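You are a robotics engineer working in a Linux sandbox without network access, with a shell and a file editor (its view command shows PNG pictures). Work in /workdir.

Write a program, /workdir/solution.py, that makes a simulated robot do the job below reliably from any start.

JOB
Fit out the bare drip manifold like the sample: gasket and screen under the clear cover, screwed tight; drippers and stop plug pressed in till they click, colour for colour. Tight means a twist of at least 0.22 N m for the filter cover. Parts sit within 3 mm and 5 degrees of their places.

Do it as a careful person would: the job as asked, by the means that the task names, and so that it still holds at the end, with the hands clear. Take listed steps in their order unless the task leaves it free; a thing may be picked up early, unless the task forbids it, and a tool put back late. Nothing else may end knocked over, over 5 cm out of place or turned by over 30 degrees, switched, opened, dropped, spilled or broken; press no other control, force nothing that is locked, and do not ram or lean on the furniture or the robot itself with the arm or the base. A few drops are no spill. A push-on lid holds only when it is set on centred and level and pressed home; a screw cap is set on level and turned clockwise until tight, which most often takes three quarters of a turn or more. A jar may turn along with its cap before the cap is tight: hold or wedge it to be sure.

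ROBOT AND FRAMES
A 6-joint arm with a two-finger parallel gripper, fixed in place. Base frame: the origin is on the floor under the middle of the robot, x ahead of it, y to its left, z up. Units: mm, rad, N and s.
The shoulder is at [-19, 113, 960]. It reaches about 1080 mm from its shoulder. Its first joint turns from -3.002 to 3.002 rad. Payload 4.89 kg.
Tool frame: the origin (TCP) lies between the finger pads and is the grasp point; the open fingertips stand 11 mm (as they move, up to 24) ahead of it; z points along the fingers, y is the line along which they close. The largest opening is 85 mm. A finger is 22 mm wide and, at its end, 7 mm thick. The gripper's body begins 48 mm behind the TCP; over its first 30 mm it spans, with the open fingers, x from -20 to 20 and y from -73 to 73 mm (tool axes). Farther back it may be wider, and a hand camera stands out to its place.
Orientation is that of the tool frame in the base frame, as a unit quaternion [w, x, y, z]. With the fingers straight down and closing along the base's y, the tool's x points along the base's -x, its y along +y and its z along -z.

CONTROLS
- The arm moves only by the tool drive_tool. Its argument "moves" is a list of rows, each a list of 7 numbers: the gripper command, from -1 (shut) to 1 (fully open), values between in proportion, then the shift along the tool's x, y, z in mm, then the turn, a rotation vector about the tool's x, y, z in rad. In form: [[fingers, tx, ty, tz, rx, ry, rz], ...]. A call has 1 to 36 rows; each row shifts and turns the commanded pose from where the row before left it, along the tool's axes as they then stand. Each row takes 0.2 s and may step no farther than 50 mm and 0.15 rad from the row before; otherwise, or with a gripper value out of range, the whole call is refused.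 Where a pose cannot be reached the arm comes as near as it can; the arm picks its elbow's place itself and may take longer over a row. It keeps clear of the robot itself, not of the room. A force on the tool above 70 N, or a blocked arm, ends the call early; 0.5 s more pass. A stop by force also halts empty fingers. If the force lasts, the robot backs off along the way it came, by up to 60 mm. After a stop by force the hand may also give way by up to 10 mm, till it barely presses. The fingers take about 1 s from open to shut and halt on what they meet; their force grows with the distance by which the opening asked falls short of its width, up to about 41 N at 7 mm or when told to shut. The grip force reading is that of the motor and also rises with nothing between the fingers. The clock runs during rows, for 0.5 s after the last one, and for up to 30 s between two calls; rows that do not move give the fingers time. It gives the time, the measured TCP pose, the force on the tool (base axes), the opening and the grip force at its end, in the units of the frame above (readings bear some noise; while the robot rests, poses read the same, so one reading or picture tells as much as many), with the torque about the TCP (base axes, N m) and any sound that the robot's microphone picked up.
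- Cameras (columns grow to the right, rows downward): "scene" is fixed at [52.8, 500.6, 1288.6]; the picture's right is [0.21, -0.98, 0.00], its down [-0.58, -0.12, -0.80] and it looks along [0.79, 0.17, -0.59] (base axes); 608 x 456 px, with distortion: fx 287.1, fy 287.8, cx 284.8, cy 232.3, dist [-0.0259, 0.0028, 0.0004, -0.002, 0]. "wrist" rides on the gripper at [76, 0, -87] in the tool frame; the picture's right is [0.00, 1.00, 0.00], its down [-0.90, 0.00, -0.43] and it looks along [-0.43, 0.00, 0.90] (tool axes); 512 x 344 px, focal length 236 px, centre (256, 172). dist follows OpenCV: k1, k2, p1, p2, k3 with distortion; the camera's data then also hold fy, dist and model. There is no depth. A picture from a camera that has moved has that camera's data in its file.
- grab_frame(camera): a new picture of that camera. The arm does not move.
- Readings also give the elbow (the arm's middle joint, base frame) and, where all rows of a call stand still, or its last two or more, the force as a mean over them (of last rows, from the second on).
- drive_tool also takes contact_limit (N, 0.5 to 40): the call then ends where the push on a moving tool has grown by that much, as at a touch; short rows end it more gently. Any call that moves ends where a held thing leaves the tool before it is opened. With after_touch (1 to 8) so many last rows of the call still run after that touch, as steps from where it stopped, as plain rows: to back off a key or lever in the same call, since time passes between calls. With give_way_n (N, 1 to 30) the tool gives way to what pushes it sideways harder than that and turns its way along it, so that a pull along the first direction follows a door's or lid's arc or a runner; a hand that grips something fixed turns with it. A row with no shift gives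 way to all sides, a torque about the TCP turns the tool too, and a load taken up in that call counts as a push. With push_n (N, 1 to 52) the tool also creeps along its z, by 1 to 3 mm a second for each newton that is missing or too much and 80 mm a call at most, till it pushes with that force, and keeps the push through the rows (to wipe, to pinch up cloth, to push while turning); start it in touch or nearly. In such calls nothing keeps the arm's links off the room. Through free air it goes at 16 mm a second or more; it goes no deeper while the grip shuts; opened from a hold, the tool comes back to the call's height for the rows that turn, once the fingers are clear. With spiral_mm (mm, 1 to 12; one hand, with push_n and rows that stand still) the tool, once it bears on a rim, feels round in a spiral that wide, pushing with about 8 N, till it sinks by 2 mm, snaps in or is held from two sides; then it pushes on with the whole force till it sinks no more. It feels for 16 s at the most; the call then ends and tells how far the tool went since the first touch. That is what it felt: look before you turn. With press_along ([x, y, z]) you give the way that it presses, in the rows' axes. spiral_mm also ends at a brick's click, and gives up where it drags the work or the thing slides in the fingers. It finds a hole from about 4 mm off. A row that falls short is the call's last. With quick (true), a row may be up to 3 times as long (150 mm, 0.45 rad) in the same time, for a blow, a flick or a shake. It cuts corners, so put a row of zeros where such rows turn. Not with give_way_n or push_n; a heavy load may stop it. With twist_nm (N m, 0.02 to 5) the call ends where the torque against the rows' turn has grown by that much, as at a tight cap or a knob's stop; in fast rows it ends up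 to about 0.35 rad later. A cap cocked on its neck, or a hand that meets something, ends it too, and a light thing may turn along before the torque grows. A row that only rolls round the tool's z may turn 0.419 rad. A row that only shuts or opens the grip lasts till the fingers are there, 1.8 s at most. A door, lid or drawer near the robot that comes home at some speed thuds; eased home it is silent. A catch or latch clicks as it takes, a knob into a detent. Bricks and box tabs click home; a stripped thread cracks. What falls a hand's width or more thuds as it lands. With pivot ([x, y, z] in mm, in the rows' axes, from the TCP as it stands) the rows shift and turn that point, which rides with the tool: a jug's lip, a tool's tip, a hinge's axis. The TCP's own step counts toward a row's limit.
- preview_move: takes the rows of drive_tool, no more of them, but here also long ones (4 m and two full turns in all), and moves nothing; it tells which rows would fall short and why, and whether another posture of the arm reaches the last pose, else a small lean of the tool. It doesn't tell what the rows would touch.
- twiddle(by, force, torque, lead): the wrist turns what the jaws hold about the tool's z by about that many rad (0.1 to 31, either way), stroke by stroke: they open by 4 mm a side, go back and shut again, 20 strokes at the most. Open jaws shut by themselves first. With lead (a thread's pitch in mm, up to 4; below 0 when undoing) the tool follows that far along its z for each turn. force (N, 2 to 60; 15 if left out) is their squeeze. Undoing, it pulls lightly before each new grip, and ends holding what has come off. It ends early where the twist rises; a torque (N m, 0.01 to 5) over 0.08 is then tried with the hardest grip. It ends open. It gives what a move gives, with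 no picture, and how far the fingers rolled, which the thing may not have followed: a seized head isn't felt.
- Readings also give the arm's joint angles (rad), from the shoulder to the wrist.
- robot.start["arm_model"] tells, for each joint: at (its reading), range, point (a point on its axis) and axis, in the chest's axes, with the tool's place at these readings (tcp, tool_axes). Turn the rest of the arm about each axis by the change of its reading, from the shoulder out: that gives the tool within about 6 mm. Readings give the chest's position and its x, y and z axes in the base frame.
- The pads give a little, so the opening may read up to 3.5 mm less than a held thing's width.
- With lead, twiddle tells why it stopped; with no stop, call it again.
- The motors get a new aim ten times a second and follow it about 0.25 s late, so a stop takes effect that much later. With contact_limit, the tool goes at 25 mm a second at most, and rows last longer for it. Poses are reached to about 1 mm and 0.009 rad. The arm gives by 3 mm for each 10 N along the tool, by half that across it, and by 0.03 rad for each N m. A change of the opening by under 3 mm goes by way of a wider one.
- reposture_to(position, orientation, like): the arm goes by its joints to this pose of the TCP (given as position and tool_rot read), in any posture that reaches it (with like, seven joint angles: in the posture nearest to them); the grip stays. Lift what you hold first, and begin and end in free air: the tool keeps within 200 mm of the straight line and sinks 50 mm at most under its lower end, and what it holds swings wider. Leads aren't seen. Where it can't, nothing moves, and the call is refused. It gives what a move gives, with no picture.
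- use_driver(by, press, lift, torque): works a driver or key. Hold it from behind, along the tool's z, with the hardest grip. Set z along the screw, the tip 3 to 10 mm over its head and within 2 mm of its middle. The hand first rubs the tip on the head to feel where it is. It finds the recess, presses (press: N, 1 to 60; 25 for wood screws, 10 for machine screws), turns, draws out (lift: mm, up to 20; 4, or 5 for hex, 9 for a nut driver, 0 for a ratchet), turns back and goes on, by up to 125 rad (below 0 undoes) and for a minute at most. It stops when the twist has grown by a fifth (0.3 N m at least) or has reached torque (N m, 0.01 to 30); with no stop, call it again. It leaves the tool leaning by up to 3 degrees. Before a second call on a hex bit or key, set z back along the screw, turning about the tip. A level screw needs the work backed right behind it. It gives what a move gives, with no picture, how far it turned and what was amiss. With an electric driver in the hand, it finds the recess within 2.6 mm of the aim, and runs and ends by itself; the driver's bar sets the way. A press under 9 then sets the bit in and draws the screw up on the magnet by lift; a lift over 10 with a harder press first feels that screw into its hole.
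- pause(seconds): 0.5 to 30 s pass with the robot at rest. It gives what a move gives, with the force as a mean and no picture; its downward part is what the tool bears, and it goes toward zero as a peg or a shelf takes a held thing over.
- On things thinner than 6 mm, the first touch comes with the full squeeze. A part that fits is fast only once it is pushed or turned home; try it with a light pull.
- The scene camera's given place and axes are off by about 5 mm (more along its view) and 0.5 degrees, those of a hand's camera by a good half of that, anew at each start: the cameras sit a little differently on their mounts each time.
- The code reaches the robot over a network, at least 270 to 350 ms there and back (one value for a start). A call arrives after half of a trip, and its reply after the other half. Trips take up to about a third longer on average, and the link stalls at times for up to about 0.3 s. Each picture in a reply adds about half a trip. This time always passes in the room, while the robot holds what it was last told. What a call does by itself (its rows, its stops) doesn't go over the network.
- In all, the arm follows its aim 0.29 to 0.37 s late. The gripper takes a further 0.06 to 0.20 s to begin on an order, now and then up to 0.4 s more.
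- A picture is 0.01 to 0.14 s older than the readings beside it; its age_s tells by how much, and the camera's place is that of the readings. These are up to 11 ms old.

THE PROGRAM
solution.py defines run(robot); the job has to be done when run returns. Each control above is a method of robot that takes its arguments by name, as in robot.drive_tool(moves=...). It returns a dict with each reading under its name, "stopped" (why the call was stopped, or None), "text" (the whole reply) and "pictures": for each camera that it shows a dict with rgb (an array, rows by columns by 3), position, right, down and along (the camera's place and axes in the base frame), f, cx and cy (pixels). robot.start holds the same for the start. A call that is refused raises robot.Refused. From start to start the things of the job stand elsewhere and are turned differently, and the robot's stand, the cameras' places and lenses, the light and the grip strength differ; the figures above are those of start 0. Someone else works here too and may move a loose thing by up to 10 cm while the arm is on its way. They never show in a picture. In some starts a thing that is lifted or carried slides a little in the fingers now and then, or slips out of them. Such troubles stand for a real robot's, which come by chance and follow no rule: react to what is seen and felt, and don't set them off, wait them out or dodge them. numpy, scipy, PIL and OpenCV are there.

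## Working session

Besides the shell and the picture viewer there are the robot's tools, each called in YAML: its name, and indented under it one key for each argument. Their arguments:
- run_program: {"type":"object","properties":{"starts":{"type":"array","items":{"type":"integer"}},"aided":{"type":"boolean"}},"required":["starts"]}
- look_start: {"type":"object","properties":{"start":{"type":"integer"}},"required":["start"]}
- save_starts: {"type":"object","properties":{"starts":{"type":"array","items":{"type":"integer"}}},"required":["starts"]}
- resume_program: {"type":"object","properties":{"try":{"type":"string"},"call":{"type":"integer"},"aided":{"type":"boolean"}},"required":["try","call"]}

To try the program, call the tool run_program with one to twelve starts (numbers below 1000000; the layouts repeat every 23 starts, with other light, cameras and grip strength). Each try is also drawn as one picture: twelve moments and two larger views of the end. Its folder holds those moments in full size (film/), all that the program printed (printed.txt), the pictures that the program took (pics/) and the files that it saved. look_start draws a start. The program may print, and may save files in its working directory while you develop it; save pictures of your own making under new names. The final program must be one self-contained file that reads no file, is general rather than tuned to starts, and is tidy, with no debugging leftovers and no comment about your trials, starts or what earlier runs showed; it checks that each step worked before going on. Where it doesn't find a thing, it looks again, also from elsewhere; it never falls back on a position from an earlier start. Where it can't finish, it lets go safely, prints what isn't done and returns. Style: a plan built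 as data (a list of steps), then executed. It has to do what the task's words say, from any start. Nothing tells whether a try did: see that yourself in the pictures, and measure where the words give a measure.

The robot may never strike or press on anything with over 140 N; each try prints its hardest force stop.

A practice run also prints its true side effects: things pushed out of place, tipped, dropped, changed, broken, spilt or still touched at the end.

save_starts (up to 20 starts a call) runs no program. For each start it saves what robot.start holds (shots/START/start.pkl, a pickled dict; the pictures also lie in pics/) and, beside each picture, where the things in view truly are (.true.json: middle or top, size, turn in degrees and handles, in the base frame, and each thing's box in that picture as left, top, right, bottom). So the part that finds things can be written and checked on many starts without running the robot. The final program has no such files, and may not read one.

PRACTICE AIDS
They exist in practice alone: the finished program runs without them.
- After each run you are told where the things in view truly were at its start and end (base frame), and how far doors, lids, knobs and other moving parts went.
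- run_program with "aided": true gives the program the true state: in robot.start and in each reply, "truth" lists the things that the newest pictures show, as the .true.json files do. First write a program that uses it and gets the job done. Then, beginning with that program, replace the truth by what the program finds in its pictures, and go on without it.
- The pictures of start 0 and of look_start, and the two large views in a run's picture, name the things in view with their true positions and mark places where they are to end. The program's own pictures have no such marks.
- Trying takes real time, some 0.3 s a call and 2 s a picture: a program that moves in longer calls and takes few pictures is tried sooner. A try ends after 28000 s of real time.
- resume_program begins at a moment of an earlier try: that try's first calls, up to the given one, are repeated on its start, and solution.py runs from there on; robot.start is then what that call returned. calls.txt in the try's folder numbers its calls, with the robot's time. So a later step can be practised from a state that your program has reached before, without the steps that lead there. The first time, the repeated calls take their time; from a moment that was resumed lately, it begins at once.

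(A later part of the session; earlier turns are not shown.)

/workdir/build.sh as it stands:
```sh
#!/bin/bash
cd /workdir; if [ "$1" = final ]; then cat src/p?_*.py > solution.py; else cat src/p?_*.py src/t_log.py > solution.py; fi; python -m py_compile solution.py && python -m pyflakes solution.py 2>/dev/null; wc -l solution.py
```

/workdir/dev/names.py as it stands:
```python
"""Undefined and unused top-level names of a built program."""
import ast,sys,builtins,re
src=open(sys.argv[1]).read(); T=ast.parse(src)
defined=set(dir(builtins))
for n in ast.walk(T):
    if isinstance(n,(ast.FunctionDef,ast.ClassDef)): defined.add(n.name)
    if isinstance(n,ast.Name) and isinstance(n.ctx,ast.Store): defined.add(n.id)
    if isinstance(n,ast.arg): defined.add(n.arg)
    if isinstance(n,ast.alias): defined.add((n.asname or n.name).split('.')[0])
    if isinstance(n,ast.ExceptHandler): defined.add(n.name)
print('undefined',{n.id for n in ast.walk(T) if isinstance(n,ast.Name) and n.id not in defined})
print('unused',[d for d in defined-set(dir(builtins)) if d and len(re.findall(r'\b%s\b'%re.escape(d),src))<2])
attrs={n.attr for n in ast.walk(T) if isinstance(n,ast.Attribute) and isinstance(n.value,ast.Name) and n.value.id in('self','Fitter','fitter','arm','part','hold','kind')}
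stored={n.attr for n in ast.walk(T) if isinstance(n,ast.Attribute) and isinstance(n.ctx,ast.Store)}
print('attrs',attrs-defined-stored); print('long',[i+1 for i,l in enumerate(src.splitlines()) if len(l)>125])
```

run_program:
  starts: [34,47,38,40,45,48]
  aided: true

```text
start 34: the program ran to its end; ended at 545 s after 220 calls; force stops 0; side effects: none; picture: runs/043_start34/film.png
truly, at the start (base frame, mm): bare drip manifold middle [158.0, 837.0, 764.0], turned 45.0 degrees; gasket middle [39.0, 621.0, 754.0], turned -46.0 degrees; filter screen middle [139.0, 649.0, 769.0], turned -60.0 degrees; filter cover middle [-94.0, 743.0, 770.0], turned -45.0 degrees; dripper middle [229.0, 741.0, 758.0], turned -49.0 degrees; dripper middle [316.0, 858.0, 758.0], turned 136.0 degrees; stop plug middle [246.0, 817.0, 756.0], turned -45.0 degrees; dripper middle [119.0, 689.0, 762.0], turned -45.0 degrees; dripper middle [75.0, 671.0, 758.0], turned -51.0 degrees; dripper middle [221.0, 791.0, 762.0], turned -45.0 degrees; dripper middle [145.0, 715.0, 762.0], turned -45.0 degrees; gasket rest middle [39.0, 621.0, 746.0], turned 44.0 degrees; dripper holder middle [196.0, 766.0, 747.0], turned 45.0 degrees; sample drip manifold middle [60.0, 902.0, 789.0], turned 45.0 degrees; mouldy soil block middle [-92.0, 856.0, 761.0], turned -25.0 degrees
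truly, at the end (base frame, mm): bare drip manifold middle [158.0, 837.0, 764.0], turned 45.0 degrees; gasket middle [97.0, 770.0, 776.0], turned -45.0 degrees; filter screen middle [96.0, 770.0, 803.0], turned -76.0 degrees; filter cover middle [97.0, 771.0, 808.0], turned -13.0 degrees; dripper middle [119.0, 689.0, 762.0], turned -45.0 degrees; dripper middle [75.0, 671.0, 758.0], turned -51.0 degrees; dripper middle [145.0, 715.0, 762.0], turned -45.0 degrees; sample drip manifold middle [60.0, 902.0, 789.0], turned 45.0 degrees; dripper holder middle [196.0, 766.0, 747.0], turned 45.0 degrees; gasket rest middle [39.0, 621.0, 746.0], turned 44.0 degrees; mouldy soil block middle [-92.0, 856.0, 761.0], turned -25.0 degrees; vermiculite cup middle [-121.0, 1011.0, 783.0], turned -45.0 degrees; plastic plant pot middle [-227.0, 919.0, 785.0], turned -45.0 degrees; seed dish middle [-22.0, 1138.0, 753.0], turned -45.0 degrees
COCK (array([-0.,  1., 63.]), 0)
DROP cover seat (array([ -6., -18.,  74.]), 23)
STRAIGHTEN t15 s0.98
not fitted: the dripper of port 7
not fitted: the dripper of port 6
not fitted: the dripper of port 5
not fitted: the dripper of port 4
not fitted: the dripper of port 2
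not fitted: the dripper of port 1
not fitted: the stop plug
the manifold is fitted out
t 545.0 pics 51 cpu 50

start 47: the program ran to its end; ended at 566 s after 223 calls; force stops 0; side effects: none; picture: runs/043_start47/film.png
truly, at the start (base frame, mm): bare drip manifold middle [292.0, 770.0, 764.0], turned 48.0 degrees; gasket middle [182.0, 568.0, 754.0], turned -47.0 degrees; filter screen middle [114.0, 615.0, 769.0], turned 12.0 degrees; filter cover middle [63.0, 660.0, 770.0], turned -101.0 degrees; dripper middle [337.0, 695.0, 762.0], turned -45.0 degrees; dripper middle [452.0, 910.0, 758.0], turned 147.0 degrees; stop plug middle [388.0, 746.0, 756.0], turned -45.0 degrees; dripper middle [357.0, 656.0, 758.0], turned -85.0 degrees; dripper middle [312.0, 670.0, 762.0], turned -45.0 degrees; dripper middle [362.0, 721.0, 762.0], turned -45.0 degrees; dripper middle [254.0, 557.0, 758.0], turned -73.0 degrees; gasket rest middle [182.0, 568.0, 746.0], turned 43.0 degrees; dripper holder middle [337.0, 695.0, 747.0], turned 45.0 degrees
truly, at the end (base frame, mm): bare drip manifold middle [292.0, 770.0, 764.0], turned 47.0 degrees; gasket middle [234.0, 700.0, 776.0], turned -19.0 degrees; filter screen middle [233.0, 702.0, 803.0], turned -26.0 degrees; filter cover middle [233.0, 701.0, 808.0], turned -118.0 degrees; dripper middle [337.0, 695.0, 762.0], turned -45.0 degrees; dripper middle [312.0, 670.0, 762.0], turned -45.0 degrees; dripper middle [254.0, 557.0, 758.0], turned -73.0 degrees; sample drip manifold middle [201.0, 831.0, 789.0], turned 45.0 degrees; dripper holder middle [337.0, 695.0, 747.0], turned 45.0 degrees; gasket rest middle [182.0, 568.0, 746.0], turned 43.0 degrees; mouldy soil block middle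 [49.0, 785.0, 761.0], turned -25.0 degrees; vermiculite cup middle [21.0, 940.0, 783.0], turned -45.0 degrees; plastic plant pot middle [-85.0, 848.0, 785.0], turned -45.0 degrees; seed dish middle [120.0, 1068.0, 753.0], turned -45.0 degrees
COCK (array([ 0.,  1., 63.]), 0)
DROP cover seat (array([14., 14., 73.]), 24)
STRAIGHTEN t15 s0.94
not fitted: the dripper of port 7
not fitted: the dripper of port 6
not fitted: the dripper of port 5
not fitted: the dripper of port 4
not fitted: the dripper of port 2
not fitted: the dripper of port 1
not fitted: the stop plug
the manifold is fitted out
t 566.1 pics 54 cpu 51

start 38: the program ran to its end; ended at 568 s after 208 calls; force stops 0; side effects: none; picture: runs/043_start38/film.png
truly, at the start (base frame, mm): bare drip manifold middle [275.0, 821.0, 764.0], turned 44.0 degrees; gasket middle [174.0, 648.0, 754.0], turned -42.0 degrees; filter screen middle [100.0, 660.0, 769.0], turned -138.0 degrees; filter cover middle [82.0, 723.0, 770.0], turned 57.0 degrees; dripper middle [337.0, 766.0, 762.0], turned -45.0 degrees; dripper middle [414.0, 842.0, 762.0], turned -45.0 degrees; stop plug middle [489.0, 897.0, 752.0], turned -37.0 degrees; dripper middle [302.0, 672.0, 758.0], turned 56.0 degrees; dripper middle [251.0, 637.0, 758.0], turned -49.0 degrees; dripper middle [363.0, 791.0, 762.0], turned -45.0 degrees; dripper middle [286.0, 715.0, 762.0], turned -45.0 degrees; gasket rest middle [174.0, 648.0, 746.0], turned 48.0 degrees; mouldy soil block middle [49.0, 856.0, 761.0], turned -25.0 degrees
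truly, at the end (base frame, mm): bare drip manifold middle [275.0, 820.0, 764.0], turned 43.0 degrees; gasket middle [211.0, 756.0, 776.0], turned -36.0 degrees; filter screen middle [211.0, 757.0, 803.0], turned -158.0 degrees; filter cover middle [211.0, 757.0, 808.0], turned 23.0 degrees; dripper middle [337.0, 766.0, 762.0], turned -45.0 degrees; dripper middle [414.0, 842.0, 762.0], turned -45.0 degrees; stop plug middle [489.0, 897.0, 752.0], turned -37.0 degrees; dripper middle [302.0, 672.0, 758.0], turned 56.0 degrees; dripper middle [251.0, 637.0, 758.0], turned -49.0 degrees; dripper middle [363.0, 791.0, 762.0], turned -45.0 degrees; dripper middle [286.0, 715.0, 762.0], turned -45.0 degrees; gasket rest middle [174.0, 648.0, 746.0], turned 48.0 degrees; sample drip manifold middle [202.0, 902.0, 789.0], turned 45.0 degrees; dripper holder middle [337.0, 766.0, 747.0], turned 45.0 degrees; mouldy soil block middle [49.0, 856.0, 761.0], turned -25.0 degrees; vermiculite cup middle [21.0, 1011.0, 783.0], turned -45.0 degrees
COCK (array([-1.,  0., 63.]), 0)
setback: drop cover: the cover is not where it was
not fitted: the dripper of port 7
not fitted: the dripper of port 6
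not fitted: the dripper of port 5
not fitted: the dripper of port 4
not fitted: the dripper of port 2
not fitted: the dripper of port 1
not fitted: the stop plug
the manifold is fitted out
t 568.1 pics 53 cpu 82

start 40: the program ran to its end; ended at 551 s after 218 calls; force stops 0; side effects: none; picture: runs/043_start40/film.png
truly, at the start (base frame, mm): bare drip manifold middle [386.0, -585.0, 764.0], turned -86.0 degrees; gasket middle [303.0, -379.0, 754.0], turned -174.0 degrees; filter screen middle [389.0, -428.0, 769.0], turned -121.0 degrees; filter cover middle [561.0, -346.0, 770.0], turned -154.0 degrees; dripper middle [303.0, -580.0, 762.0], turned 180.0 degrees; dripper middle [283.0, -763.0, 758.0], turned 42.0 degrees; stop plug middle [328.0, -823.0, 752.0], turned 16.0 degrees; dripper middle [303.0, -472.0, 762.0], turned 180.0 degrees; dripper middle [261.0, -518.0, 758.0], turned 88.0 degrees; dripper middle [303.0, -616.0, 762.0], turned 180.0 degrees; dripper middle [303.0, -508.0, 762.0], turned 180.0 degrees; mouldy soil block middle [570.0, -440.0, 761.0], turned -160.0 degrees; sample drip manifold middle [495.0, -580.0, 789.0], turned -90.0 degrees; gasket rest middle [303.0, -379.0, 746.0], turned -84.0 degrees; plastic plant pot middle [710.0, -390.0, 785.0], turned 180.0 degrees; dripper holder middle [303.0, -580.0, 747.0], turned -90.0 degrees
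truly, at the end (base frame, mm): bare drip manifold middle [386.0, -583.0, 764.0], turned -85.0 degrees; gasket middle [376.0, -493.0, 776.0], turned -173.0 degrees; filter screen middle [375.0, -493.0, 803.0], turned -106.0 degrees; filter cover middle [375.0, -493.0, 808.0], turned -163.0 degrees; dripper middle [303.0, -580.0, 762.0], turned 180.0 degrees; dripper middle [283.0, -763.0, 758.0], turned 42.0 degrees; stop plug middle [328.0, -823.0, 752.0], turned 16.0 degrees; dripper middle [303.0, -472.0, 762.0], turned 180.0 degrees; dripper middle [261.0, -518.0, 758.0], turned 88.0 degrees; dripper middle [303.0, -616.0, 762.0], turned 180.0 degrees; dripper middle [303.0, -508.0, 762.0], turned 180.0 degrees; sample drip manifold middle [495.0, -580.0, 789.0], turned -90.0 degrees; gasket rest middle [303.0, -379.0, 746.0], turned -84.0 degrees; dripper holder middle [303.0, -580.0, 747.0], turned -90.0 degrees; mouldy soil block middle [570.0, -440.0, 761.0], turned -160.0 degrees; vermiculite cup middle [700.0, -530.0, 783.0], turned 180.0 degrees
COCK (array([-1., -1., 63.]), 0)
DROP cover seat (array([-23.,  -7.,  87.]), 51)
STRAIGHTEN t20 s0.84
not fitted: the dripper of port 7
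not fitted: the dripper of port 6
not fitted: the dripper of port 5
not fitted: the dripper of port 4
not fitted: the dripper of port 2
not fitted: the dripper of port 1
not fitted: the stop plug
the manifold is fitted out
t 550.7 pics 52 cpu 50

start 45: the program ran to its end; ended at 500 s after 198 calls; force stops 0; side effects: none; picture: runs/043_start45/film.png
truly, at the start (base frame, mm): bare drip manifold middle [691.0, -280.0, 764.0], turned -90.0 degrees; gasket middle [621.0, -92.0, 754.0], turned -179.0 degrees; filter screen middle [902.0, -80.0, 769.0], turned -64.0 degrees; filter cover middle [789.0, -106.0, 770.0], turned -144.0 degrees; dripper middle [602.0, -165.0, 762.0], turned -176.0 degrees; dripper middle [688.0, -123.0, 758.0], turned -67.0 degrees; gasket rest middle [621.0, -92.0, 746.0], turned -89.0 degrees
truly, at the end (base frame, mm): bare drip manifold middle [691.0, -280.0, 764.0], turned -90.0 degrees; gasket middle [688.0, -191.0, 776.0], turned -179.0 degrees; filter screen middle [689.0, -191.0, 803.0], turned 174.0 degrees; filter cover middle [688.0, -190.0, 808.0], turned -174.0 degrees; dripper middle [610.0, -273.0, 762.0], turned -176.0 degrees; dripper middle [602.0, -165.0, 762.0], turned -176.0 degrees; dripper middle [688.0, -123.0, 758.0], turned -67.0 degrees; gasket rest middle [621.0, -92.0, 746.0], turned -89.0 degrees; sample drip manifold middle [795.0, -280.0, 789.0], turned -90.0 degrees; dripper holder middle [610.0, -273.0, 747.0], turned -86.0 degrees; mouldy soil block middle [870.0, -140.0, 761.0], turned -160.0 degrees; vermiculite cup middle [1000.0, -230.0, 783.0], turned 180.0 degrees; plastic plant pot middle [1010.0, -90.0, 785.0], turned 180.0 degrees; seed dish middle [1020.0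, -390.0, 753.0], turned 180.0 degrees
COCK (array([-1.,  1., 63.]), 0)
DROP cover seat (array([-0., -0., 74.]), 0)
not fitted: the dripper of port 7
not fitted: the dripper of port 6
not fitted: the dripper of port 5
not fitted: the dripper of port 4
not fitted: the dripper of port 2
not fitted: the dripper of port 1
not fitted: the stop plug
the manifold is fitted out
t 499.4 pics 50 cpu 44

start 48: the program ran to its end; ended at 515 s after 192 calls; force stops 0; side effects: none; picture: runs/043_start48/film.png
truly, at the start (base frame, mm): bare drip manifold middle [140.0, 825.0, 764.0], turned 46.0 degrees; gasket middle [45.0, 652.0, 754.0], turned -41.0 degrees; filter screen middle [12.0, 725.0, 769.0], turned 167.0 degrees; filter cover middle [-25.0, 759.0, 770.0], turned -45.0 degrees; dripper middle [209.0, 721.0, 758.0], turned 134.0 degrees; dripper middle [302.0, 982.0, 758.0], turned -99.0 degrees; stop plug middle [247.0, 817.0, 756.0], turned -45.0 degrees; dripper middle [-55.0, 799.0, 758.0], turned -25.0 degrees; dripper middle [308.0, 924.0, 758.0], turned -94.0 degrees; dripper middle [256.0, 767.0, 758.0], turned 116.0 degrees; dripper middle [120.0, 634.0, 758.0], turned -42.0 degrees; gasket rest middle [45.0, 652.0, 746.0], turned 49.0 degrees; dripper holder middle [196.0, 766.0, 747.0], turned 45.0 degrees
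truly, at the end (base frame, mm): bare drip manifold middle [140.0, 825.0, 764.0], turned 46.0 degrees; gasket middle [80.0, 757.0, 776.0], turned 115.0 degrees; filter screen middle [80.0, 758.0, 803.0], turned 95.0 degrees; filter cover middle [80.0, 758.0, 808.0], turned -69.0 degrees; dripper middle [209.0, 721.0, 758.0], turned 134.0 degrees; dripper middle [302.0, 982.0, 758.0], turned -99.0 degrees; stop plug middle [247.0, 817.0, 756.0], turned -45.0 degrees; dripper middle [-55.0, 799.0, 758.0], turned -25.0 degrees; dripper middle [308.0, 924.0, 758.0], turned -94.0 degrees; dripper middle [256.0, 767.0, 758.0], turned 116.0 degrees; dripper middle [120.0, 634.0, 758.0], turned -42.0 degrees; gasket rest middle [45.0, 652.0, 746.0], turned 49.0 degrees; sample drip manifold middle [60.0, 902.0, 789.0], turned 45.0 degrees; dripper holder middle [196.0, 766.0, 747.0], turned 45.0 degrees; mouldy soil block middle [-92.0, 856.0, 761.0], turned -25.0 degrees; vermiculite cup middle [-120.0, 1011.0, 783.0], turned -45.0 degrees
COCK (array([-0., -1., 63.]), 0)
DROP cover seat (array([ 0.,  1., 74.]), 0)
not fitted: the dripper of port 7
not fitted: the dripper of port 6
not fitted: the dripper of port 5
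not fitted: the dripper of port 4
not fitted: the dripper of port 2
not fitted: the dripper of port 1
not fitted: the stop plug
the manifold is fitted out
t 514.8 pics 48 cpu 44
```

```bash
cd /workdir; ./build.sh final; cp src/*.py src_v6/; cp solution.py src_v6/solution_final.txt; python dev/names.py solution.py; grep -ciE "truth|pickle|DROP |open\(|trial|debug" solution.py; diff src_v5/solution_final.txt solution.py | grep -c '^[<>]'; grep -n "#" solution.py | grep -v -- "-----" | cut -c1-170; md5sum solution.py
```

```text
1796 solution.py
undefined set()
unused ['_eye']
attrs set()
long []
0
67
18:# The manifold: heights over the table, lengths from the filter's axis along the row of ports.
25:THREAD_PITCH, TIGHTENING_TORQUE = 2.0, 0.3  # the torque is in N m; 0.22 counts as tight
27:# The wooden stands: half their length, half their width and their height. The rest's ridge is left out.
30:# The hand's camera, in the tool frame.
33:LINE_OF_SIGHT = np.array([-0.267, 0.0, 0.964])  # through the part of the picture that the fingers never hide
35:# The arm.
40:LOWEST_PITCH, HIGHEST_PITCH = np.radians([-30, 60])  # these keep the camera and the wrist off the table
41:HEADROOM = 112.0  # over the table: clear of all that stands round the work
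43:# Where the camera looks for loose parts: along the bare manifold and to its left.
45:MOST_DEAD_ENDS = 3  # in one step
499:    blurred: tuple = ()  # drums that hide what is behind them but have no sharp outline
500:    clear: tuple = ()  # drums that can be seen through
501:    coloured: int = 1  # so many of the first drums have the part's colour
502:    tilts: tuple = (0.0,)  # at which it can rest on a level surface
507:    face = property(lambda self: self.drums[0][2])  # the height of the face that shows its colour
508:    middle = property(lambda self: np.mean(self.drums[0][1:]))  # and the height of that drum's middle
548:    face_edges: tuple  # radii
549:    face_middle: float  # the radius at which its colour is read
550:    stands: tuple  # heights of its foot when it is loose
551:    entry: float  # the height of its foot when it meets the manifold
552:    landing: float  # the height of its foot when the hand can let go
553:    seat: float  # the height of its foot when it is home
554:    fingertips: float  # how far over its foot the fingers end
555:    waist: float  # how far from its foot it is gripped when it has toppled
556:    width: float  # the opening that reads when it is held
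557:    opening: float  # the opening that goes round it
598:    along: float  # where it belongs on the manifold
600:    whole: Shape  # as it shows when it has toppled
601:    foot: np.ndarray = None  # where it stands, while it is loose and that is known
603:    tilt: float = 0.0  # a quarter turn when it lies, half a turn when it stands on its head
605:    set_downs: int = 0  # since it last left the hand by chance
606:    vain_grasps: tuple = ()  # the tool's axes in the attempts that have failed since it was last lifted
1008:    set_down_at: float = None  # the tilt at which it goes back on the table; None if it is to be fitted
1009:    across: float = 0.0  # the tool's yaw less the part's: a quarter turn either way if it is held by its ends
1031:    elif part.kind is PRESS_IN and part.tilt < 0.55:  # the fingers straighten it as they close
1056:        usable &= depth(waists) < -PORT_RADIUS - 0.3  # the fingers stay over its peg and its nozzle
1058:    spare = -8.0 if part.kind is GASKET else 1.5 if rest else 4.0  # under the fingers; the gasket can flop down
1228:        heights = ndimage.grey_erosion(self.known_heights(grid, self.parts), 3)  # a part may lie hard against a wall
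1230:        barred = (self.bare, self.sample) if part.kind is COVER else (self.sample,)  # the cover has their colour
1404:            cost += max(part.set_downs - 1, 0) * (flat_distance(feet, part.last_seen) < 70)  # try another spot
1721:    remedy: object = None  # what is done before a further attempt
1722:    vital: bool = True  # if it is not, the plan goes on without it, and the closing inspection takes it up again
44a29249a1f5c305d65ed69b8ce38c3a  solution.py
```

run_program:
  starts: [174,175,176,177,178,179,180,181,182,183,184,195]

```text
start 174: the program ran to its end; ended at 753 s after 325 calls; force stops 0; side effects: none; picture: runs/044_start174/film.png
truly, at the start (base frame, mm): bare drip manifold middle [269.0, 646.0, 764.0], turned 92.0 degrees; gasket middle [330.0, 438.0, 754.0], turned 0.0 degrees; filter screen middle [387.0, 441.0, 769.0], turned 79.0 degrees; filter cover middle [83.0, 418.0, 770.0], turned -16.0 degrees; dripper middle [346.0, 821.0, 758.0], turned 31.0 degrees; dripper middle [244.0, 830.0, 758.0], turned -80.0 degrees; stop plug middle [302.0, 852.0, 752.0], turned 143.0 degrees; dripper middle [274.0, 480.0, 758.0], turned -158.0 degrees; dripper middle [347.0, 594.0, 762.0], turned 0.0 degrees; dripper middle [392.0, 709.0, 758.0], turned -168.0 degrees; dripper middle [388.0, 516.0, 758.0], turned -164.0 degrees; vermiculite cup middle [-50.0, 580.0, 783.0], turned 0.0 degrees; plastic plant pot middle [-60.0, 440.0, 785.0], turned 0.0 degrees; mouldy soil block middle [80.0, 490.0, 761.0], turned 20.0 degrees; plastic plant pot middle [-200.0, 450.0, 785.0], turned 0.0 degrees; sample drip manifold middle [155.0, 630.0, 789.0], turned 90.0 degrees
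truly, at the end (base frame, mm): bare drip manifold middle [265.0, 644.0, 764.0], turned 94.0 degrees; gasket middle [274.0, 554.0, 776.0], turned 55.0 degrees; filter screen middle [275.0, 554.0, 803.0], turned 137.0 degrees; filter cover middle [275.0, 554.0, 808.0], turned -4.0 degrees; dripper middle [271.0, 610.0, 782.0], turned -167.0 degrees; dripper middle [269.0, 634.0, 782.0], turned -98.0 degrees; stop plug middle [267.0, 658.0, 776.0], turned 156.0 degrees; dripper middle [265.0, 682.0, 782.0], turned -152.0 degrees; dripper middle [263.0, 706.0, 782.0], turned 24.0 degrees; dripper middle [261.0, 730.0, 782.0], turned -73.0 degrees; dripper middle [260.0, 754.0, 782.0], turned -122.0 degrees; sample drip manifold middle [155.0, 630.0, 789.0], turned 90.0 degrees; dripper holder middle [347.0, 630.0, 747.0], turned 90.0 degrees; mouldy soil block middle [80.0, 490.0, 761.0], turned 20.0 degrees; gasket rest middle [330.0, 438.0, 746.0], turned 90.0 degrees; vermiculite cup middle [-50.0, 580.0, 783.0], turned 0.0 degrees
done: find the bare manifold
done: calibrate the hand's camera on it
done: look over the table
done: read the sample
done: pick out the loose parts
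done: map the stands that they are on
done: map what else stands in the way
done: search for the parts that did not show
done: fit the gasket
done: fit the screen
done: fit the cover
done: screw the cover tight
done: fit the dripper of port 7
done: fit the dripper of port 6
done: fit the dripper of port 5
done: fit the dripper of port 4
done: fit the dripper of port 2
done: fit the dripper of port 1
done: fit the stop plug
done: inspect the ports
the manifold is fitted out

start 175: the program ran to its end; ended at 818 s after 346 calls; force stops 0; side effects: none; picture: runs/044_start175/film.png
truly, at the start (base frame, mm): bare drip manifold middle [398.0, 818.0, 764.0], turned 47.0 degrees; gasket middle [307.0, 603.0, 754.0], turned -49.0 degrees; filter screen middle [197.0, 650.0, 769.0], turned 31.0 degrees; filter cover middle [182.0, 734.0, 770.0], turned 157.0 degrees; dripper middle [592.0, 818.0, 758.0], turned -176.0 degrees; dripper middle [510.0, 802.0, 762.0], turned -46.0 degrees; stop plug middle [484.0, 777.0, 756.0], turned -46.0 degrees; dripper middle [354.0, 653.0, 762.0], turned -46.0 degrees; dripper middle [406.0, 702.0, 762.0], turned -46.0 degrees; dripper middle [458.0, 752.0, 762.0], turned -46.0 degrees; dripper middle [438.0, 668.0, 758.0], turned 58.0 degrees; gasket rest middle [307.0, 603.0, 746.0], turned 41.0 degrees; dripper holder middle [432.0, 727.0, 747.0], turned 44.0 degrees
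truly, at the end (base frame, mm): bare drip manifold middle [396.0, 816.0, 764.0], turned 48.0 degrees; gasket middle [338.0, 748.0, 776.0], turned -37.0 degrees; filter screen middle [338.0, 748.0, 803.0], turned 37.0 degrees; filter cover middle [338.0, 748.0, 808.0], turned 153.0 degrees; dripper middle [375.0, 789.0, 782.0], turned -44.0 degrees; dripper middle [392.0, 807.0, 782.0], turned -70.0 degrees; stop plug middle [408.0, 824.0, 776.0], turned -52.0 degrees; dripper middle [424.0, 842.0, 782.0], turned -52.0 degrees; dripper middle [440.0, 860.0, 782.0], turned -101.0 degrees; dripper middle [456.0, 877.0, 782.0], turned -76.0 degrees; dripper middle [473.0, 895.0, 782.0], turned -55.0 degrees; sample drip manifold middle [308.0, 866.0, 789.0], turned 45.0 degrees; dripper holder middle [432.0, 727.0, 747.0], turned 44.0 degrees; mouldy soil block middle [156.0, 820.0, 761.0], turned -25.0 degrees; gasket rest middle [307.0, 603.0, 746.0], turned 41.0 degrees; vermiculite cup middle [127.0, 976.0, 783.0], turned -45.0 degrees
done: find the bare manifold
done: calibrate the hand's camera on it
done: look over the table
done: read the sample
done: pick out the loose parts
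done: map the stands that they are on
done: map what else stands in the way
done: search for the parts that did not show
done: fit the gasket
done: fit the screen
done: fit the cover
done: screw the cover tight
done: fit the dripper of port 7
done: fit the dripper of port 6
done: fit the dripper of port 5
done: fit the dripper of port 4
done: fit the dripper of port 2
done: fit the dripper of port 1
done: fit the stop plug
done: inspect the ports
the manifold is fitted out

start 176: the program ran to its end; ended at 770 s after 331 calls; force stops 0; side effects: none; picture: runs/044_start176/film.png
truly, at the start (base frame, mm): bare drip manifold middle [275.0, 821.0, 764.0], turned 44.0 degrees; gasket middle [174.0, 648.0, 754.0], turned -42.0 degrees; filter screen middle [100.0, 660.0, 769.0], turned -138.0 degrees; filter cover middle [82.0, 723.0, 770.0], turned 57.0 degrees; dripper middle [337.0, 766.0, 762.0], turned -45.0 degrees; dripper middle [302.0, 672.0, 758.0], turned 56.0 degrees; dripper middle [251.0, 637.0, 758.0], turned -49.0 degrees; dripper middle [363.0, 791.0, 762.0], turned -45.0 degrees; dripper middle [286.0, 715.0, 762.0], turned -45.0 degrees; gasket rest middle [174.0, 648.0, 746.0], turned 48.0 degrees
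truly, at the end (base frame, mm): bare drip manifold middle [274.0, 820.0, 764.0], turned 44.0 degrees; gasket middle [210.0, 755.0, 776.0], turned -30.0 degrees; filter screen middle [211.0, 757.0, 803.0], turned -162.0 degrees; filter cover middle [211.0, 756.0, 808.0], turned 36.0 degrees; dripper middle [252.0, 794.0, 782.0], turned 123.0 degrees; dripper middle [269.0, 811.0, 782.0], turned -45.0 degrees; stop plug middle [286.0, 828.0, 776.0], turned -69.0 degrees; dripper middle [304.0, 844.0, 782.0], turned -34.0 degrees; dripper middle [321.0, 861.0, 782.0], turned -73.0 degrees; dripper middle [338.0, 877.0, 782.0], turned -45.0 degrees; dripper middle [356.0, 894.0, 782.0], turned 147.0 degrees; sample drip manifold middle [202.0, 902.0, 789.0], turned 45.0 degrees; dripper holder middle [337.0, 766.0, 747.0], turned 45.0 degrees; mouldy soil block middle [49.0, 856.0, 761.0], turned -25.0 degrees; gasket rest middle [174.0, 648.0, 746.0], turned 48.0 degrees; vermiculite cup middle [21.0, 1011.0, 783.0], turned -45.0 degrees
done: find the bare manifold
done: calibrate the hand's camera on it
done: look over the table
done: read the sample
done: pick out the loose parts
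done: map the stands that they are on
done: map what else stands in the way
done: search for the parts that did not show
done: fit the gasket
done: fit the screen
done: fit the cover
done: screw the cover tight
done: fit the dripper of port 7
done: fit the dripper of port 6
done: fit the dripper of port 5
done: fit the dripper of port 4
done: fit the dripper of port 2
done: fit the dripper of port 1
done: fit the stop plug
done: inspect the ports
the manifold is fitted out

start 177: the program ran to its end; ended at 723 s after 313 calls; force stops 0; side effects: none; picture: runs/044_start177/film.png
truly, at the start (base frame, mm): bare drip manifold middle [764.0, -74.0, 764.0], turned -41.0 degrees; gasket middle [585.0, -6.0, 754.0], turned -128.0 degrees; filter screen middle [770.0, 247.0, 769.0], turned 125.0 degrees; filter cover middle [624.0, 101.0, 770.0], turned -147.0 degrees; dripper middle [838.0, -275.0, 758.0], turned -17.0 degrees; dripper middle [913.0, -206.0, 758.0], turned 33.0 degrees; stop plug middle [758.0, -180.0, 756.0], turned -135.0 degrees; dripper middle [631.0, -53.0, 762.0], turned -135.0 degrees; dripper middle [682.0, -104.0, 762.0], turned -135.0 degrees; dripper middle [689.0, -177.0, 758.0], turned -52.0 degrees; dripper middle [671.0, 69.0, 758.0], turned -6.0 degrees; gasket rest middle [585.0, -6.0, 746.0], turned -38.0 degrees; mouldy soil block middle [785.0, 163.0, 761.0], turned -115.0 degrees; plastic plant pot middle [849.0, 297.0, 785.0], turned -135.0 degrees; sample drip manifold middle [831.0, 11.0, 789.0], turned -45.0 degrees
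truly, at the end (base frame, mm): bare drip manifold middle [763.0, -73.0, 764.0], turned -41.0 degrees; gasket middle [692.0, -16.0, 776.0], turned -128.0 degrees; filter screen middle [692.0, -17.0, 803.0], turned 72.0 degrees; filter cover middle [693.0, -16.0, 808.0], turned -150.0 degrees; dripper middle [735.0, -53.0, 782.0], turned 151.0 degrees; dripper middle [753.0, -68.0, 782.0], turned 32.0 degrees; stop plug middle [771.0, -84.0, 776.0], turned -147.0 degrees; dripper middle [790.0, -100.0, 782.0], turned -171.0 degrees; dripper middle [808.0, -115.0, 782.0], turned 45.0 degrees; dripper middle [826.0, -131.0, 782.0], turned 26.0 degrees; dripper middle [844.0, -147.0, 782.0], turned -41.0 degrees; sample drip manifold middle [831.0, 11.0, 789.0], turned -45.0 degrees; dripper holder middle [707.0, -129.0, 747.0], turned -45.0 degrees; gasket rest middle [585.0, -6.0, 746.0], turned -38.0 degrees; mouldy soil block middle [785.0, 163.0, 761.0], turned -115.0 degrees; vermiculite cup middle [940.0, 191.0, 783.0], turned -135.0 degrees
done: find the bare manifold
done: calibrate the hand's camera on it
done: look over the table
done: read the sample
done: pick out the loose parts
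done: map the stands that they are on
done: map what else stands in the way
done: search for the parts that did not show
done: fit the gasket
done: fit the screen
done: fit the cover
done: screw the cover tight
done: fit the dripper of port 7
done: fit the dripper of port 6
done: fit the dripper of port 5
done: fit the dripper of port 4
done: fit the dripper of port 2
done: fit the dripper of port 1
done: fit the stop plug
done: inspect the ports
the manifold is fitted out

start 178: the program ran to its end; ended at 1247 s after 499 calls; force stops 0; side effects: none; picture: runs/044_start178/film.png
truly, at the start (base frame, mm): bare drip manifold middle [385.0, -585.0, 764.0], turned -86.0 degrees; gasket middle [303.0, -379.0, 754.0], turned -174.0 degrees; filter screen middle [389.0, -428.0, 769.0], turned -121.0 degrees; filter cover middle [561.0, -346.0, 770.0], turned -154.0 degrees; dripper middle [303.0, -580.0, 762.0], turned 180.0 degrees; dripper middle [282.0, -763.0, 758.0], turned 42.0 degrees; stop plug middle [328.0, -823.0, 752.0], turned 16.0 degrees; dripper middle [303.0, -472.0, 762.0], turned 180.0 degrees; dripper middle [261.0, -518.0, 758.0], turned 88.0 degrees; dripper middle [303.0, -616.0, 762.0], turned 180.0 degrees; dripper middle [303.0, -508.0, 762.0], turned 180.0 degrees
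truly, at the end (base frame, mm): bare drip manifold middle [382.0, -586.0, 764.0], turned -87.0 degrees; gasket middle [375.0, -497.0, 776.0], turned -176.0 degrees; filter screen middle [375.0, -497.0, 803.0], turned -115.0 degrees; filter cover middle [375.0, -496.0, 808.0], turned 167.0 degrees; dripper middle [378.0, -552.0, 782.0], turned -6.0 degrees; dripper middle [379.0, -576.0, 782.0], turned 48.0 degrees; stop plug middle [380.0, -600.0, 776.0], turned -150.0 degrees; dripper middle [381.0, -624.0, 782.0], turned 138.0 degrees; dripper middle [382.0, -648.0, 782.0], turned 4.0 degrees; dripper middle [384.0, -672.0, 782.0], turned 179.0 degrees; dripper middle [385.0, -696.0, 782.0], turned -162.0 degrees; sample drip manifold middle [495.0, -580.0, 789.0], turned -90.0 degrees; dripper holder middle [303.0, -580.0, 747.0], turned -90.0 degrees; mouldy soil block middle [570.0, -440.0, 761.0], turned -160.0 degrees; gasket rest middle [303.0, -379.0, 746.0], turned -84.0 degrees; vermiculite cup middle [700.0, -530.0, 783.0], turned 180.0 degrees
done: find the bare manifold
done: calibrate the hand's camera on it
done: look over the table
done: read the sample
done: pick out the loose parts
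done: map the stands that they are on
done: map what else stands in the way
done: search for the parts that did not show
done: fit the gasket
done: fit the screen
done: fit the cover
done: screw the cover tight
done: fit the dripper of port 7
done: fit the dripper of port 6
done: fit the dripper of port 5
done: fit the dripper of port 4
done: fit the dripper of port 2
done: fit the dripper of port 1
setback: fit the stop plug: the stop plug is not where it was
done: fit the stop plug
done: inspect the ports
the manifold is fitted out

start 179: the program ran to its end; ended at 776 s after 322 calls; force stops 0; side effects: none; picture: runs/044_start179/film.png
truly, at the start (base frame, mm): bare drip manifold middle [280.0, 687.0, 764.0], turned -1.0 degrees; gasket middle [93.0, 688.0, 754.0], turned -75.0 degrees; filter screen middle [61.0, 612.0, 769.0], turned -163.0 degrees; filter cover middle [110.0, 788.0, 770.0], turned 88.0 degrees; dripper middle [488.0, 703.0, 758.0], turned -137.0 degrees; dripper middle [489.0, 602.0, 758.0], turned 151.0 degrees; stop plug middle [350.0, 612.0, 756.0], turned -90.0 degrees; dripper middle [347.0, 568.0, 758.0], turned 22.0 degrees; dripper middle [449.0, 636.0, 758.0], turned 38.0 degrees; dripper middle [279.0, 562.0, 758.0], turned -24.0 degrees; dripper middle [127.0, 614.0, 758.0], turned 81.0 degrees; dripper holder middle [278.0, 612.0, 747.0], turned 0.0 degrees; gasket rest middle [93.0, 688.0, 746.0], turned 15.0 degrees; sample drip manifold middle [280.0, 795.0, 789.0], turned 0.0 degrees; mouldy soil block middle [140.0, 870.0, 761.0], turned -70.0 degrees
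truly, at the end (base frame, mm): bare drip manifold middle [280.0, 684.0, 764.0], turned 1.0 degrees; gasket middle [190.0, 681.0, 776.0], turned -105.0 degrees; filter screen middle [190.0, 681.0, 803.0], turned -144.0 degrees; filter cover middle [190.0, 680.0, 808.0], turned 75.0 degrees; dripper middle [246.0, 681.0, 782.0], turned 30.0 degrees; dripper middle [270.0, 681.0, 782.0], turned 145.0 degrees; stop plug middle [294.0, 681.0, 776.0], turned -138.0 degrees; dripper middle [318.0, 681.0, 782.0], turned -68.0 degrees; dripper middle [342.0, 682.0, 782.0], turned 44.0 degrees; dripper middle [366.0, 682.0, 782.0], turned -115.0 degrees; dripper middle [390.0, 682.0, 782.0], turned 56.0 degrees; dripper holder middle [278.0, 612.0, 747.0], turned 0.0 degrees; sample drip manifold middle [280.0, 795.0, 789.0], turned 0.0 degrees; gasket rest middle [93.0, 688.0, 746.0], turned 15.0 degrees; mouldy soil block middle [140.0, 870.0, 761.0], turned -70.0 degrees; vermiculite cup middle [230.0, 1000.0, 783.0], turned -90.0 degrees
done: find the bare manifold
done: calibrate the hand's camera on it
done: look over the table
done: read the sample
done: pick out the loose parts
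done: map the stands that they are on
done: map what else stands in the way
done: search for the parts that did not show
done: fit the gasket
done: fit the screen
done: fit the cover
done: screw the cover tight
done: fit the dripper of port 7
done: fit the dripper of port 6
done: fit the dripper of port 5
done: fit the dripper of port 4
done: fit the dripper of port 2
done: fit the dripper of port 1
done: fit the stop plug
done: inspect the ports
the manifold is fitted out

start 180: the program ran to its end; ended at 760 s after 339 calls; force stops 0; side effects: none; picture: runs/044_start180/film.png
truly, at the start (base frame, mm): bare drip manifold middle [323.0, 736.0, 764.0], turned 45.0 degrees; gasket middle [232.0, 538.0, 754.0], turned -36.0 degrees; filter screen middle [204.0, 617.0, 769.0], turned 25.0 degrees; filter cover middle [30.0, 664.0, 770.0], turned 78.0 degrees; dripper middle [343.0, 579.0, 758.0], turned -53.0 degrees; dripper middle [476.0, 903.0, 758.0], turned 31.0 degrees; stop plug middle [430.0, 856.0, 752.0], turned -160.0 degrees; dripper middle [292.0, 590.0, 762.0], turned -45.0 degrees; dripper middle [385.0, 619.0, 758.0], turned -112.0 degrees; dripper middle [513.0, 792.0, 758.0], turned -47.0 degrees; dripper middle [317.0, 616.0, 762.0], turned -45.0 degrees; gasket rest middle [232.0, 538.0, 746.0], turned 54.0 degrees; dripper holder middle [368.0, 667.0, 747.0], turned 45.0 degrees
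truly, at the end (base frame, mm): bare drip manifold middle [322.0, 735.0, 764.0], turned 45.0 degrees; gasket middle [261.0, 668.0, 776.0], turned -49.0 degrees; filter screen middle [260.0, 668.0, 803.0], turned 41.0 degrees; filter cover middle [261.0, 669.0, 808.0], turned 87.0 degrees; dripper middle [300.0, 708.0, 782.0], turned 37.0 degrees; dripper middle [317.0, 725.0, 782.0], turned 140.0 degrees; stop plug middle [334.0, 742.0, 776.0], turned 20.0 degrees; dripper middle [351.0, 759.0, 782.0], turned -98.0 degrees; dripper middle [368.0, 776.0, 782.0], turned 159.0 degrees; dripper middle [385.0, 793.0, 782.0], turned 108.0 degrees; dripper middle [402.0, 810.0, 782.0], turned 10.0 degrees; sample drip manifold middle [237.0, 795.0, 789.0], turned 45.0 degrees; dripper holder middle [368.0, 667.0, 747.0], turned 45.0 degrees; mouldy soil block middle [85.0, 750.0, 761.0], turned -25.0 degrees; gasket rest middle [232.0, 538.0, 746.0], turned 54.0 degrees; vermiculite cup middle [57.0, 905.0, 783.0], turned -45.0 degrees
done: find the bare manifold
done: calibrate the hand's camera on it
done: look over the table
done: read the sample
done: pick out the loose parts
done: map the stands that they are on
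done: map what else stands in the way
done: search for the parts that did not show
done: fit the gasket
done: fit the screen
done: fit the cover
done: screw the cover tight
done: fit the dripper of port 7
done: fit the dripper of port 6
done: fit the dripper of port 5
done: fit the dripper of port 4
done: fit the dripper of port 2
done: fit the dripper of port 1
done: fit the stop plug
done: inspect the ports
the manifold is fitted out

start 181: the program ran to its end; ended at 745 s after 329 calls; force stops 0; side effects: none; picture: runs/044_start181/film.png
truly, at the start (base frame, mm): bare drip manifold middle [310.0, 722.0, 764.0], turned 45.0 degrees; gasket middle [223.0, 530.0, 754.0], turned -41.0 degrees; filter screen middle [52.0, 701.0, 769.0], turned 42.0 degrees; filter cover middle [136.0, 597.0, 770.0], turned 96.0 degrees; dripper middle [348.0, 655.0, 762.0], turned -46.0 degrees; dripper middle [472.0, 805.0, 758.0], turned -134.0 degrees; stop plug middle [501.0, 845.0, 752.0], turned 131.0 degrees; dripper middle [516.0, 799.0, 758.0], turned -53.0 degrees; dripper middle [322.0, 630.0, 762.0], turned -46.0 degrees; dripper middle [374.0, 680.0, 762.0], turned -46.0 degrees; dripper middle [297.0, 604.0, 762.0], turned -46.0 degrees; gasket rest middle [223.0, 530.0, 746.0], turned 49.0 degrees; dripper holder middle [348.0, 655.0, 747.0], turned 44.0 degrees
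truly, at the end (base frame, mm): bare drip manifold middle [310.0, 721.0, 764.0], turned 45.0 degrees; gasket middle [248.0, 655.0, 776.0], turned -23.0 degrees; filter screen middle [248.0, 655.0, 803.0], turned 39.0 degrees; filter cover middle [249.0, 656.0, 808.0], turned 96.0 degrees; dripper middle [288.0, 695.0, 782.0], turned -52.0 degrees; dripper middle [305.0, 712.0, 782.0], turned -2.0 degrees; stop plug middle [322.0, 729.0, 776.0], turned -73.0 degrees; dripper middle [339.0, 746.0, 782.0], turned 151.0 degrees; dripper middle [356.0, 763.0, 782.0], turned -27.0 degrees; dripper middle [373.0, 780.0, 782.0], turned -46.0 degrees; dripper middle [390.0, 797.0, 782.0], turned 2.0 degrees; sample drip manifold middle [237.0, 795.0, 789.0], turned 45.0 degrees; dripper holder middle [348.0, 655.0, 747.0], turned 44.0 degrees; mouldy soil block middle [85.0, 750.0, 761.0], turned -25.0 degrees; gasket rest middle [223.0, 530.0, 746.0], turned 49.0 degrees; vermiculite cup middle [57.0, 905.0, 783.0], turned -45.0 degrees
done: find the bare manifold
done: calibrate the hand's camera on it
done: look over the table
done: read the sample
done: pick out the loose parts
done: map the stands that they are on
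done: map what else stands in the way
done: search for the parts that did not show
done: fit the gasket
done: fit the screen
done: fit the cover
done: screw the cover tight
done: fit the dripper of port 7
done: fit the dripper of port 6
done: fit the dripper of port 5
done: fit the dripper of port 4
done: fit the dripper of port 2
done: fit the dripper of port 1
done: fit the stop plug
done: inspect the ports
the manifold is fitted out

start 182: the program ran to its end; ended at 764 s after 329 calls; force stops 0; side effects: none; picture: runs/044_start182/film.png
truly, at the start (base frame, mm): bare drip manifold middle [280.0, 691.0, 764.0], turned 0.0 degrees; gasket middle [74.0, 627.0, 754.0], turned -90.0 degrees; filter screen middle [115.0, 689.0, 769.0], turned -75.0 degrees; filter cover middle [97.0, 770.0, 770.0], turned -123.0 degrees; dripper middle [511.0, 733.0, 758.0], turned -26.0 degrees; dripper middle [470.0, 704.0, 758.0], turned -90.0 degrees; stop plug middle [431.0, 719.0, 752.0], turned -8.0 degrees; dripper middle [135.0, 564.0, 758.0], turned -134.0 degrees; dripper middle [494.0, 633.0, 758.0], turned -129.0 degrees; dripper middle [313.0, 613.0, 762.0], turned -92.0 degrees; dripper middle [274.0, 567.0, 758.0], turned -100.0 degrees
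truly, at the end (base frame, mm): bare drip manifold middle [279.0, 690.0, 764.0], turned 0.0 degrees; gasket middle [190.0, 687.0, 776.0], turned -96.0 degrees; filter screen middle [189.0, 686.0, 803.0], turned -74.0 degrees; filter cover middle [189.0, 687.0, 808.0], turned -130.0 degrees; dripper middle [245.0, 687.0, 782.0], turned 142.0 degrees; dripper middle [269.0, 687.0, 782.0], turned -36.0 degrees; stop plug middle [293.0, 687.0, 776.0], turned -20.0 degrees; dripper middle [317.0, 687.0, 782.0], turned -171.0 degrees; dripper middle [341.0, 687.0, 782.0], turned -141.0 degrees; dripper middle [365.0, 688.0, 782.0], turned -104.0 degrees; dripper middle [389.0, 688.0, 782.0], turned 158.0 degrees; dripper holder middle [277.0, 614.0, 747.0], turned -2.0 degrees; sample drip manifold middle [280.0, 795.0, 789.0], turned 0.0 degrees; mouldy soil block middle [140.0, 870.0, 761.0], turned -70.0 degrees; gasket rest middle [74.0, 627.0, 746.0], turned 0.0 degrees; vermiculite cup middle [230.0, 1000.0, 783.0], turned -90.0 degrees
done: find the bare manifold
done: calibrate the hand's camera on it
done: look over the table
done: read the sample
done: pick out the loose parts
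done: map the stands that they are on
done: map what else stands in the way
done: search for the parts that did not show
done: fit the gasket
done: fit the screen
done: fit the cover
done: screw the cover tight
done: fit the dripper of port 7
done: fit the dripper of port 6
done: fit the dripper of port 5
done: fit the dripper of port 4
done: fit the dripper of port 2
done: fit the dripper of port 1
done: fit the stop plug
done: inspect the ports
the manifold is fitted out

start 183: the program ran to its end; ended at 760 s after 326 calls; force stops 0; side effects: none; picture: runs/044_start183/film.png
truly, at the start (base frame, mm): bare drip manifold middle [691.0, -280.0, 764.0], turned -90.0 degrees; gasket middle [621.0, -92.0, 754.0], turned -179.0 degrees; filter screen middle [902.0, -80.0, 769.0], turned -64.0 degrees; filter cover middle [789.0, -106.0, 770.0], turned -144.0 degrees; dripper middle [610.0, -273.0, 762.0], turned -176.0 degrees; dripper middle [632.0, -432.0, 758.0], turned 138.0 degrees; stop plug middle [745.0, -493.0, 752.0], turned -141.0 degrees; dripper middle [602.0, -165.0, 762.0], turned -176.0 degrees; dripper middle [792.0, -435.0, 758.0], turned 135.0 degrees; dripper middle [623.0, -489.0, 758.0], turned -161.0 degrees; dripper middle [688.0, -123.0, 758.0], turned -67.0 degrees; dripper holder middle [610.0, -273.0, 747.0], turned -86.0 degrees
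truly, at the end (base frame, mm): bare drip manifold middle [690.0, -280.0, 764.0], turned -90.0 degrees; gasket middle [687.0, -191.0, 776.0], turned -178.0 degrees; filter screen middle [687.0, -190.0, 803.0], turned -166.0 degrees; filter cover middle [687.0, -190.0, 808.0], turned -173.0 degrees; dripper middle [687.0, -246.0, 782.0], turned -1.0 degrees; dripper middle [687.0, -270.0, 782.0], turned -174.0 degrees; stop plug middle [687.0, -294.0, 776.0], turned 21.0 degrees; dripper middle [687.0, -318.0, 782.0], turned 150.0 degrees; dripper middle [687.0, -342.0, 782.0], turned 135.0 degrees; dripper middle [687.0, -366.0, 782.0], turned -172.0 degrees; dripper middle [687.0, -390.0, 782.0], turned -96.0 degrees; dripper holder middle [610.0, -273.0, 747.0], turned -86.0 degrees; sample drip manifold middle [795.0, -280.0, 789.0], turned -90.0 degrees; gasket rest middle [621.0, -92.0, 746.0], turned -89.0 degrees; mouldy soil block middle [870.0, -140.0, 761.0], turned -160.0 degrees; vermiculite cup middle [1000.0, -230.0, 783.0], turned 180.0 degrees
done: find the bare manifold
done: calibrate the hand's camera on it
done: look over the table
done: read the sample
done: pick out the loose parts
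done: map the stands that they are on
done: map what else stands in the way
done: search for the parts that did not show
done: fit the gasket
done: fit the screen
done: fit the cover
done: screw the cover tight
done: fit the dripper of port 7
done: fit the dripper of port 6
done: fit the dripper of port 5
done: fit the dripper of port 4
done: fit the dripper of port 2
done: fit the dripper of port 1
done: fit the stop plug
done: inspect the ports
the manifold is fitted out

start 184: the program ran to its end; ended at 769 s after 338 calls; force stops 0; side effects: none; picture: runs/044_start184/film.png
truly, at the start (base frame, mm): bare drip manifold middle [415.0, 662.0, 764.0], turned 93.0 degrees; gasket middle [476.0, 470.0, 754.0], turned 5.0 degrees; filter screen middle [388.0, 476.0, 769.0], turned -101.0 degrees; filter cover middle [319.0, 505.0, 770.0], turned -18.0 degrees; dripper middle [497.0, 680.0, 762.0], turned 0.0 degrees; dripper middle [485.0, 876.0, 758.0], turned 33.0 degrees; stop plug middle [317.0, 843.0, 752.0], turned -55.0 degrees; dripper middle [497.0, 572.0, 762.0], turned 0.0 degrees; dripper middle [497.0, 644.0, 762.0], turned 0.0 degrees; dripper middle [497.0, 716.0, 762.0], turned 0.0 degrees; dripper middle [538.0, 705.0, 758.0], turned -70.0 degrees; plastic plant pot middle [-50.0, 500.0, 785.0], turned 0.0 degrees; plastic plant pot middle [90.0, 490.0, 785.0], turned 0.0 degrees; vermiculite cup middle [100.0, 630.0, 783.0], turned 0.0 degrees; plant label middle [-58.0, 716.0, 741.0], turned 3.0 degrees; mouldy soil block middle [230.0, 540.0, 761.0], turned 20.0 degrees
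truly, at the end (base frame, mm): bare drip manifold middle [413.0, 661.0, 764.0], turned 93.0 degrees; gasket middle [421.0, 571.0, 776.0], turned 10.0 degrees; filter screen middle [422.0, 571.0, 803.0], turned -131.0 degrees; filter cover middle [421.0, 571.0, 808.0], turned -7.0 degrees; dripper middle [418.0, 627.0, 782.0], turned -168.0 degrees; dripper middle [417.0, 651.0, 782.0], turned -159.0 degrees; stop plug middle [416.0, 675.0, 776.0], turned -43.0 degrees; dripper middle [414.0, 699.0, 782.0], turned 53.0 degrees; dripper middle [413.0, 723.0, 782.0], turned 7.0 degrees; dripper middle [412.0, 747.0, 782.0], turned 6.0 degrees; dripper middle [411.0, 771.0, 782.0], turned 8.0 degrees; sample drip manifold middle [305.0, 680.0, 789.0], turned 90.0 degrees; dripper holder middle [496.0, 680.0, 747.0], turned 90.0 degrees; mouldy soil block middle [230.0, 540.0, 761.0], turned 20.0 degrees; gasket rest middle [476.0, 470.0, 746.0], turned 95.0 degrees; vermiculite cup middle [100.0, 630.0, 783.0], turned 0.0 degrees
done: find the bare manifold
done: calibrate the hand's camera on it
done: look over the table
done: read the sample
done: pick out the loose parts
done: map the stands that they are on
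done: map what else stands in the way
done: search for the parts that did not show
done: fit the gasket
done: fit the screen
done: fit the cover
done: screw the cover tight
done: fit the dripper of port 7
done: fit the dripper of port 6
done: fit the dripper of port 5
done: fit the dripper of port 4
done: fit the dripper of port 2
done: fit the dripper of port 1
done: fit the stop plug
done: inspect the ports
the manifold is fitted out

start 195: the program ran to its end; ended at 753 s after 324 calls; force stops 0; side effects: none; picture: runs/044_start195/film.png
truly, at the start (base frame, mm): bare drip manifold middle [158.0, 837.0, 764.0], turned 45.0 degrees; gasket middle [39.0, 621.0, 754.0], turned -46.0 degrees; filter screen middle [139.0, 649.0, 769.0], turned -60.0 degrees; filter cover middle [-94.0, 743.0, 770.0], turned -45.0 degrees; dripper middle [229.0, 741.0, 758.0], turned -49.0 degrees; dripper middle [316.0, 858.0, 758.0], turned 136.0 degrees; stop plug middle [246.0, 817.0, 756.0], turned -45.0 degrees; dripper middle [119.0, 689.0, 762.0], turned -45.0 degrees; dripper middle [75.0, 671.0, 758.0], turned -51.0 degrees; dripper middle [221.0, 791.0, 762.0], turned -45.0 degrees; dripper middle [145.0, 715.0, 762.0], turned -45.0 degrees; gasket rest middle [39.0, 621.0, 746.0], turned 44.0 degrees; dripper holder middle [196.0, 766.0, 747.0], turned 45.0 degrees; sample drip manifold middle [60.0, 902.0, 789.0], turned 45.0 degrees; mouldy soil block middle [-92.0, 856.0, 761.0], turned -25.0 degrees
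truly, at the end (base frame, mm): bare drip manifold middle [157.0, 836.0, 764.0], turned 46.0 degrees; gasket middle [97.0, 769.0, 776.0], turned -46.0 degrees; filter screen middle [96.0, 768.0, 803.0], turned -114.0 degrees; filter cover middle [96.0, 769.0, 808.0], turned -69.0 degrees; dripper middle [135.0, 809.0, 782.0], turned 41.0 degrees; dripper middle [152.0, 827.0, 782.0], turned 154.0 degrees; stop plug middle [169.0, 844.0, 776.0], turned -63.0 degrees; dripper middle [186.0, 861.0, 782.0], turned -75.0 degrees; dripper middle [202.0, 878.0, 782.0], turned -45.0 degrees; dripper middle [219.0, 895.0, 782.0], turned 135.0 degrees; dripper middle [236.0, 913.0, 782.0], turned -63.0 degrees; sample drip manifold middle [60.0, 902.0, 789.0], turned 45.0 degrees; dripper holder middle [196.0, 766.0, 747.0], turned 45.0 degrees; mouldy soil block middle [-92.0, 856.0, 761.0], turned -25.0 degrees; gasket rest middle [39.0, 621.0, 746.0], turned 44.0 degrees; vermiculite cup middle [-121.0, 1011.0, 783.0], turned -45.0 degrees
done: find the bare manifold
done: calibrate the hand's camera on it
done: look over the table
done: read the sample
done: pick out the loose parts
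done: map the stands that they are on
done: map what else stands in the way
done: search for the parts that did not show
done: fit the gasket
done: fit the screen
done: fit the cover
done: screw the cover tight
done: fit the dripper of port 7
done: fit the dripper of port 6
done: fit the dripper of port 5
done: fit the dripper of port 4
done: fit the dripper of port 2
done: fit the dripper of port 1
done: fit the stop plug
done: inspect the ports
the manifold is fitted out
```

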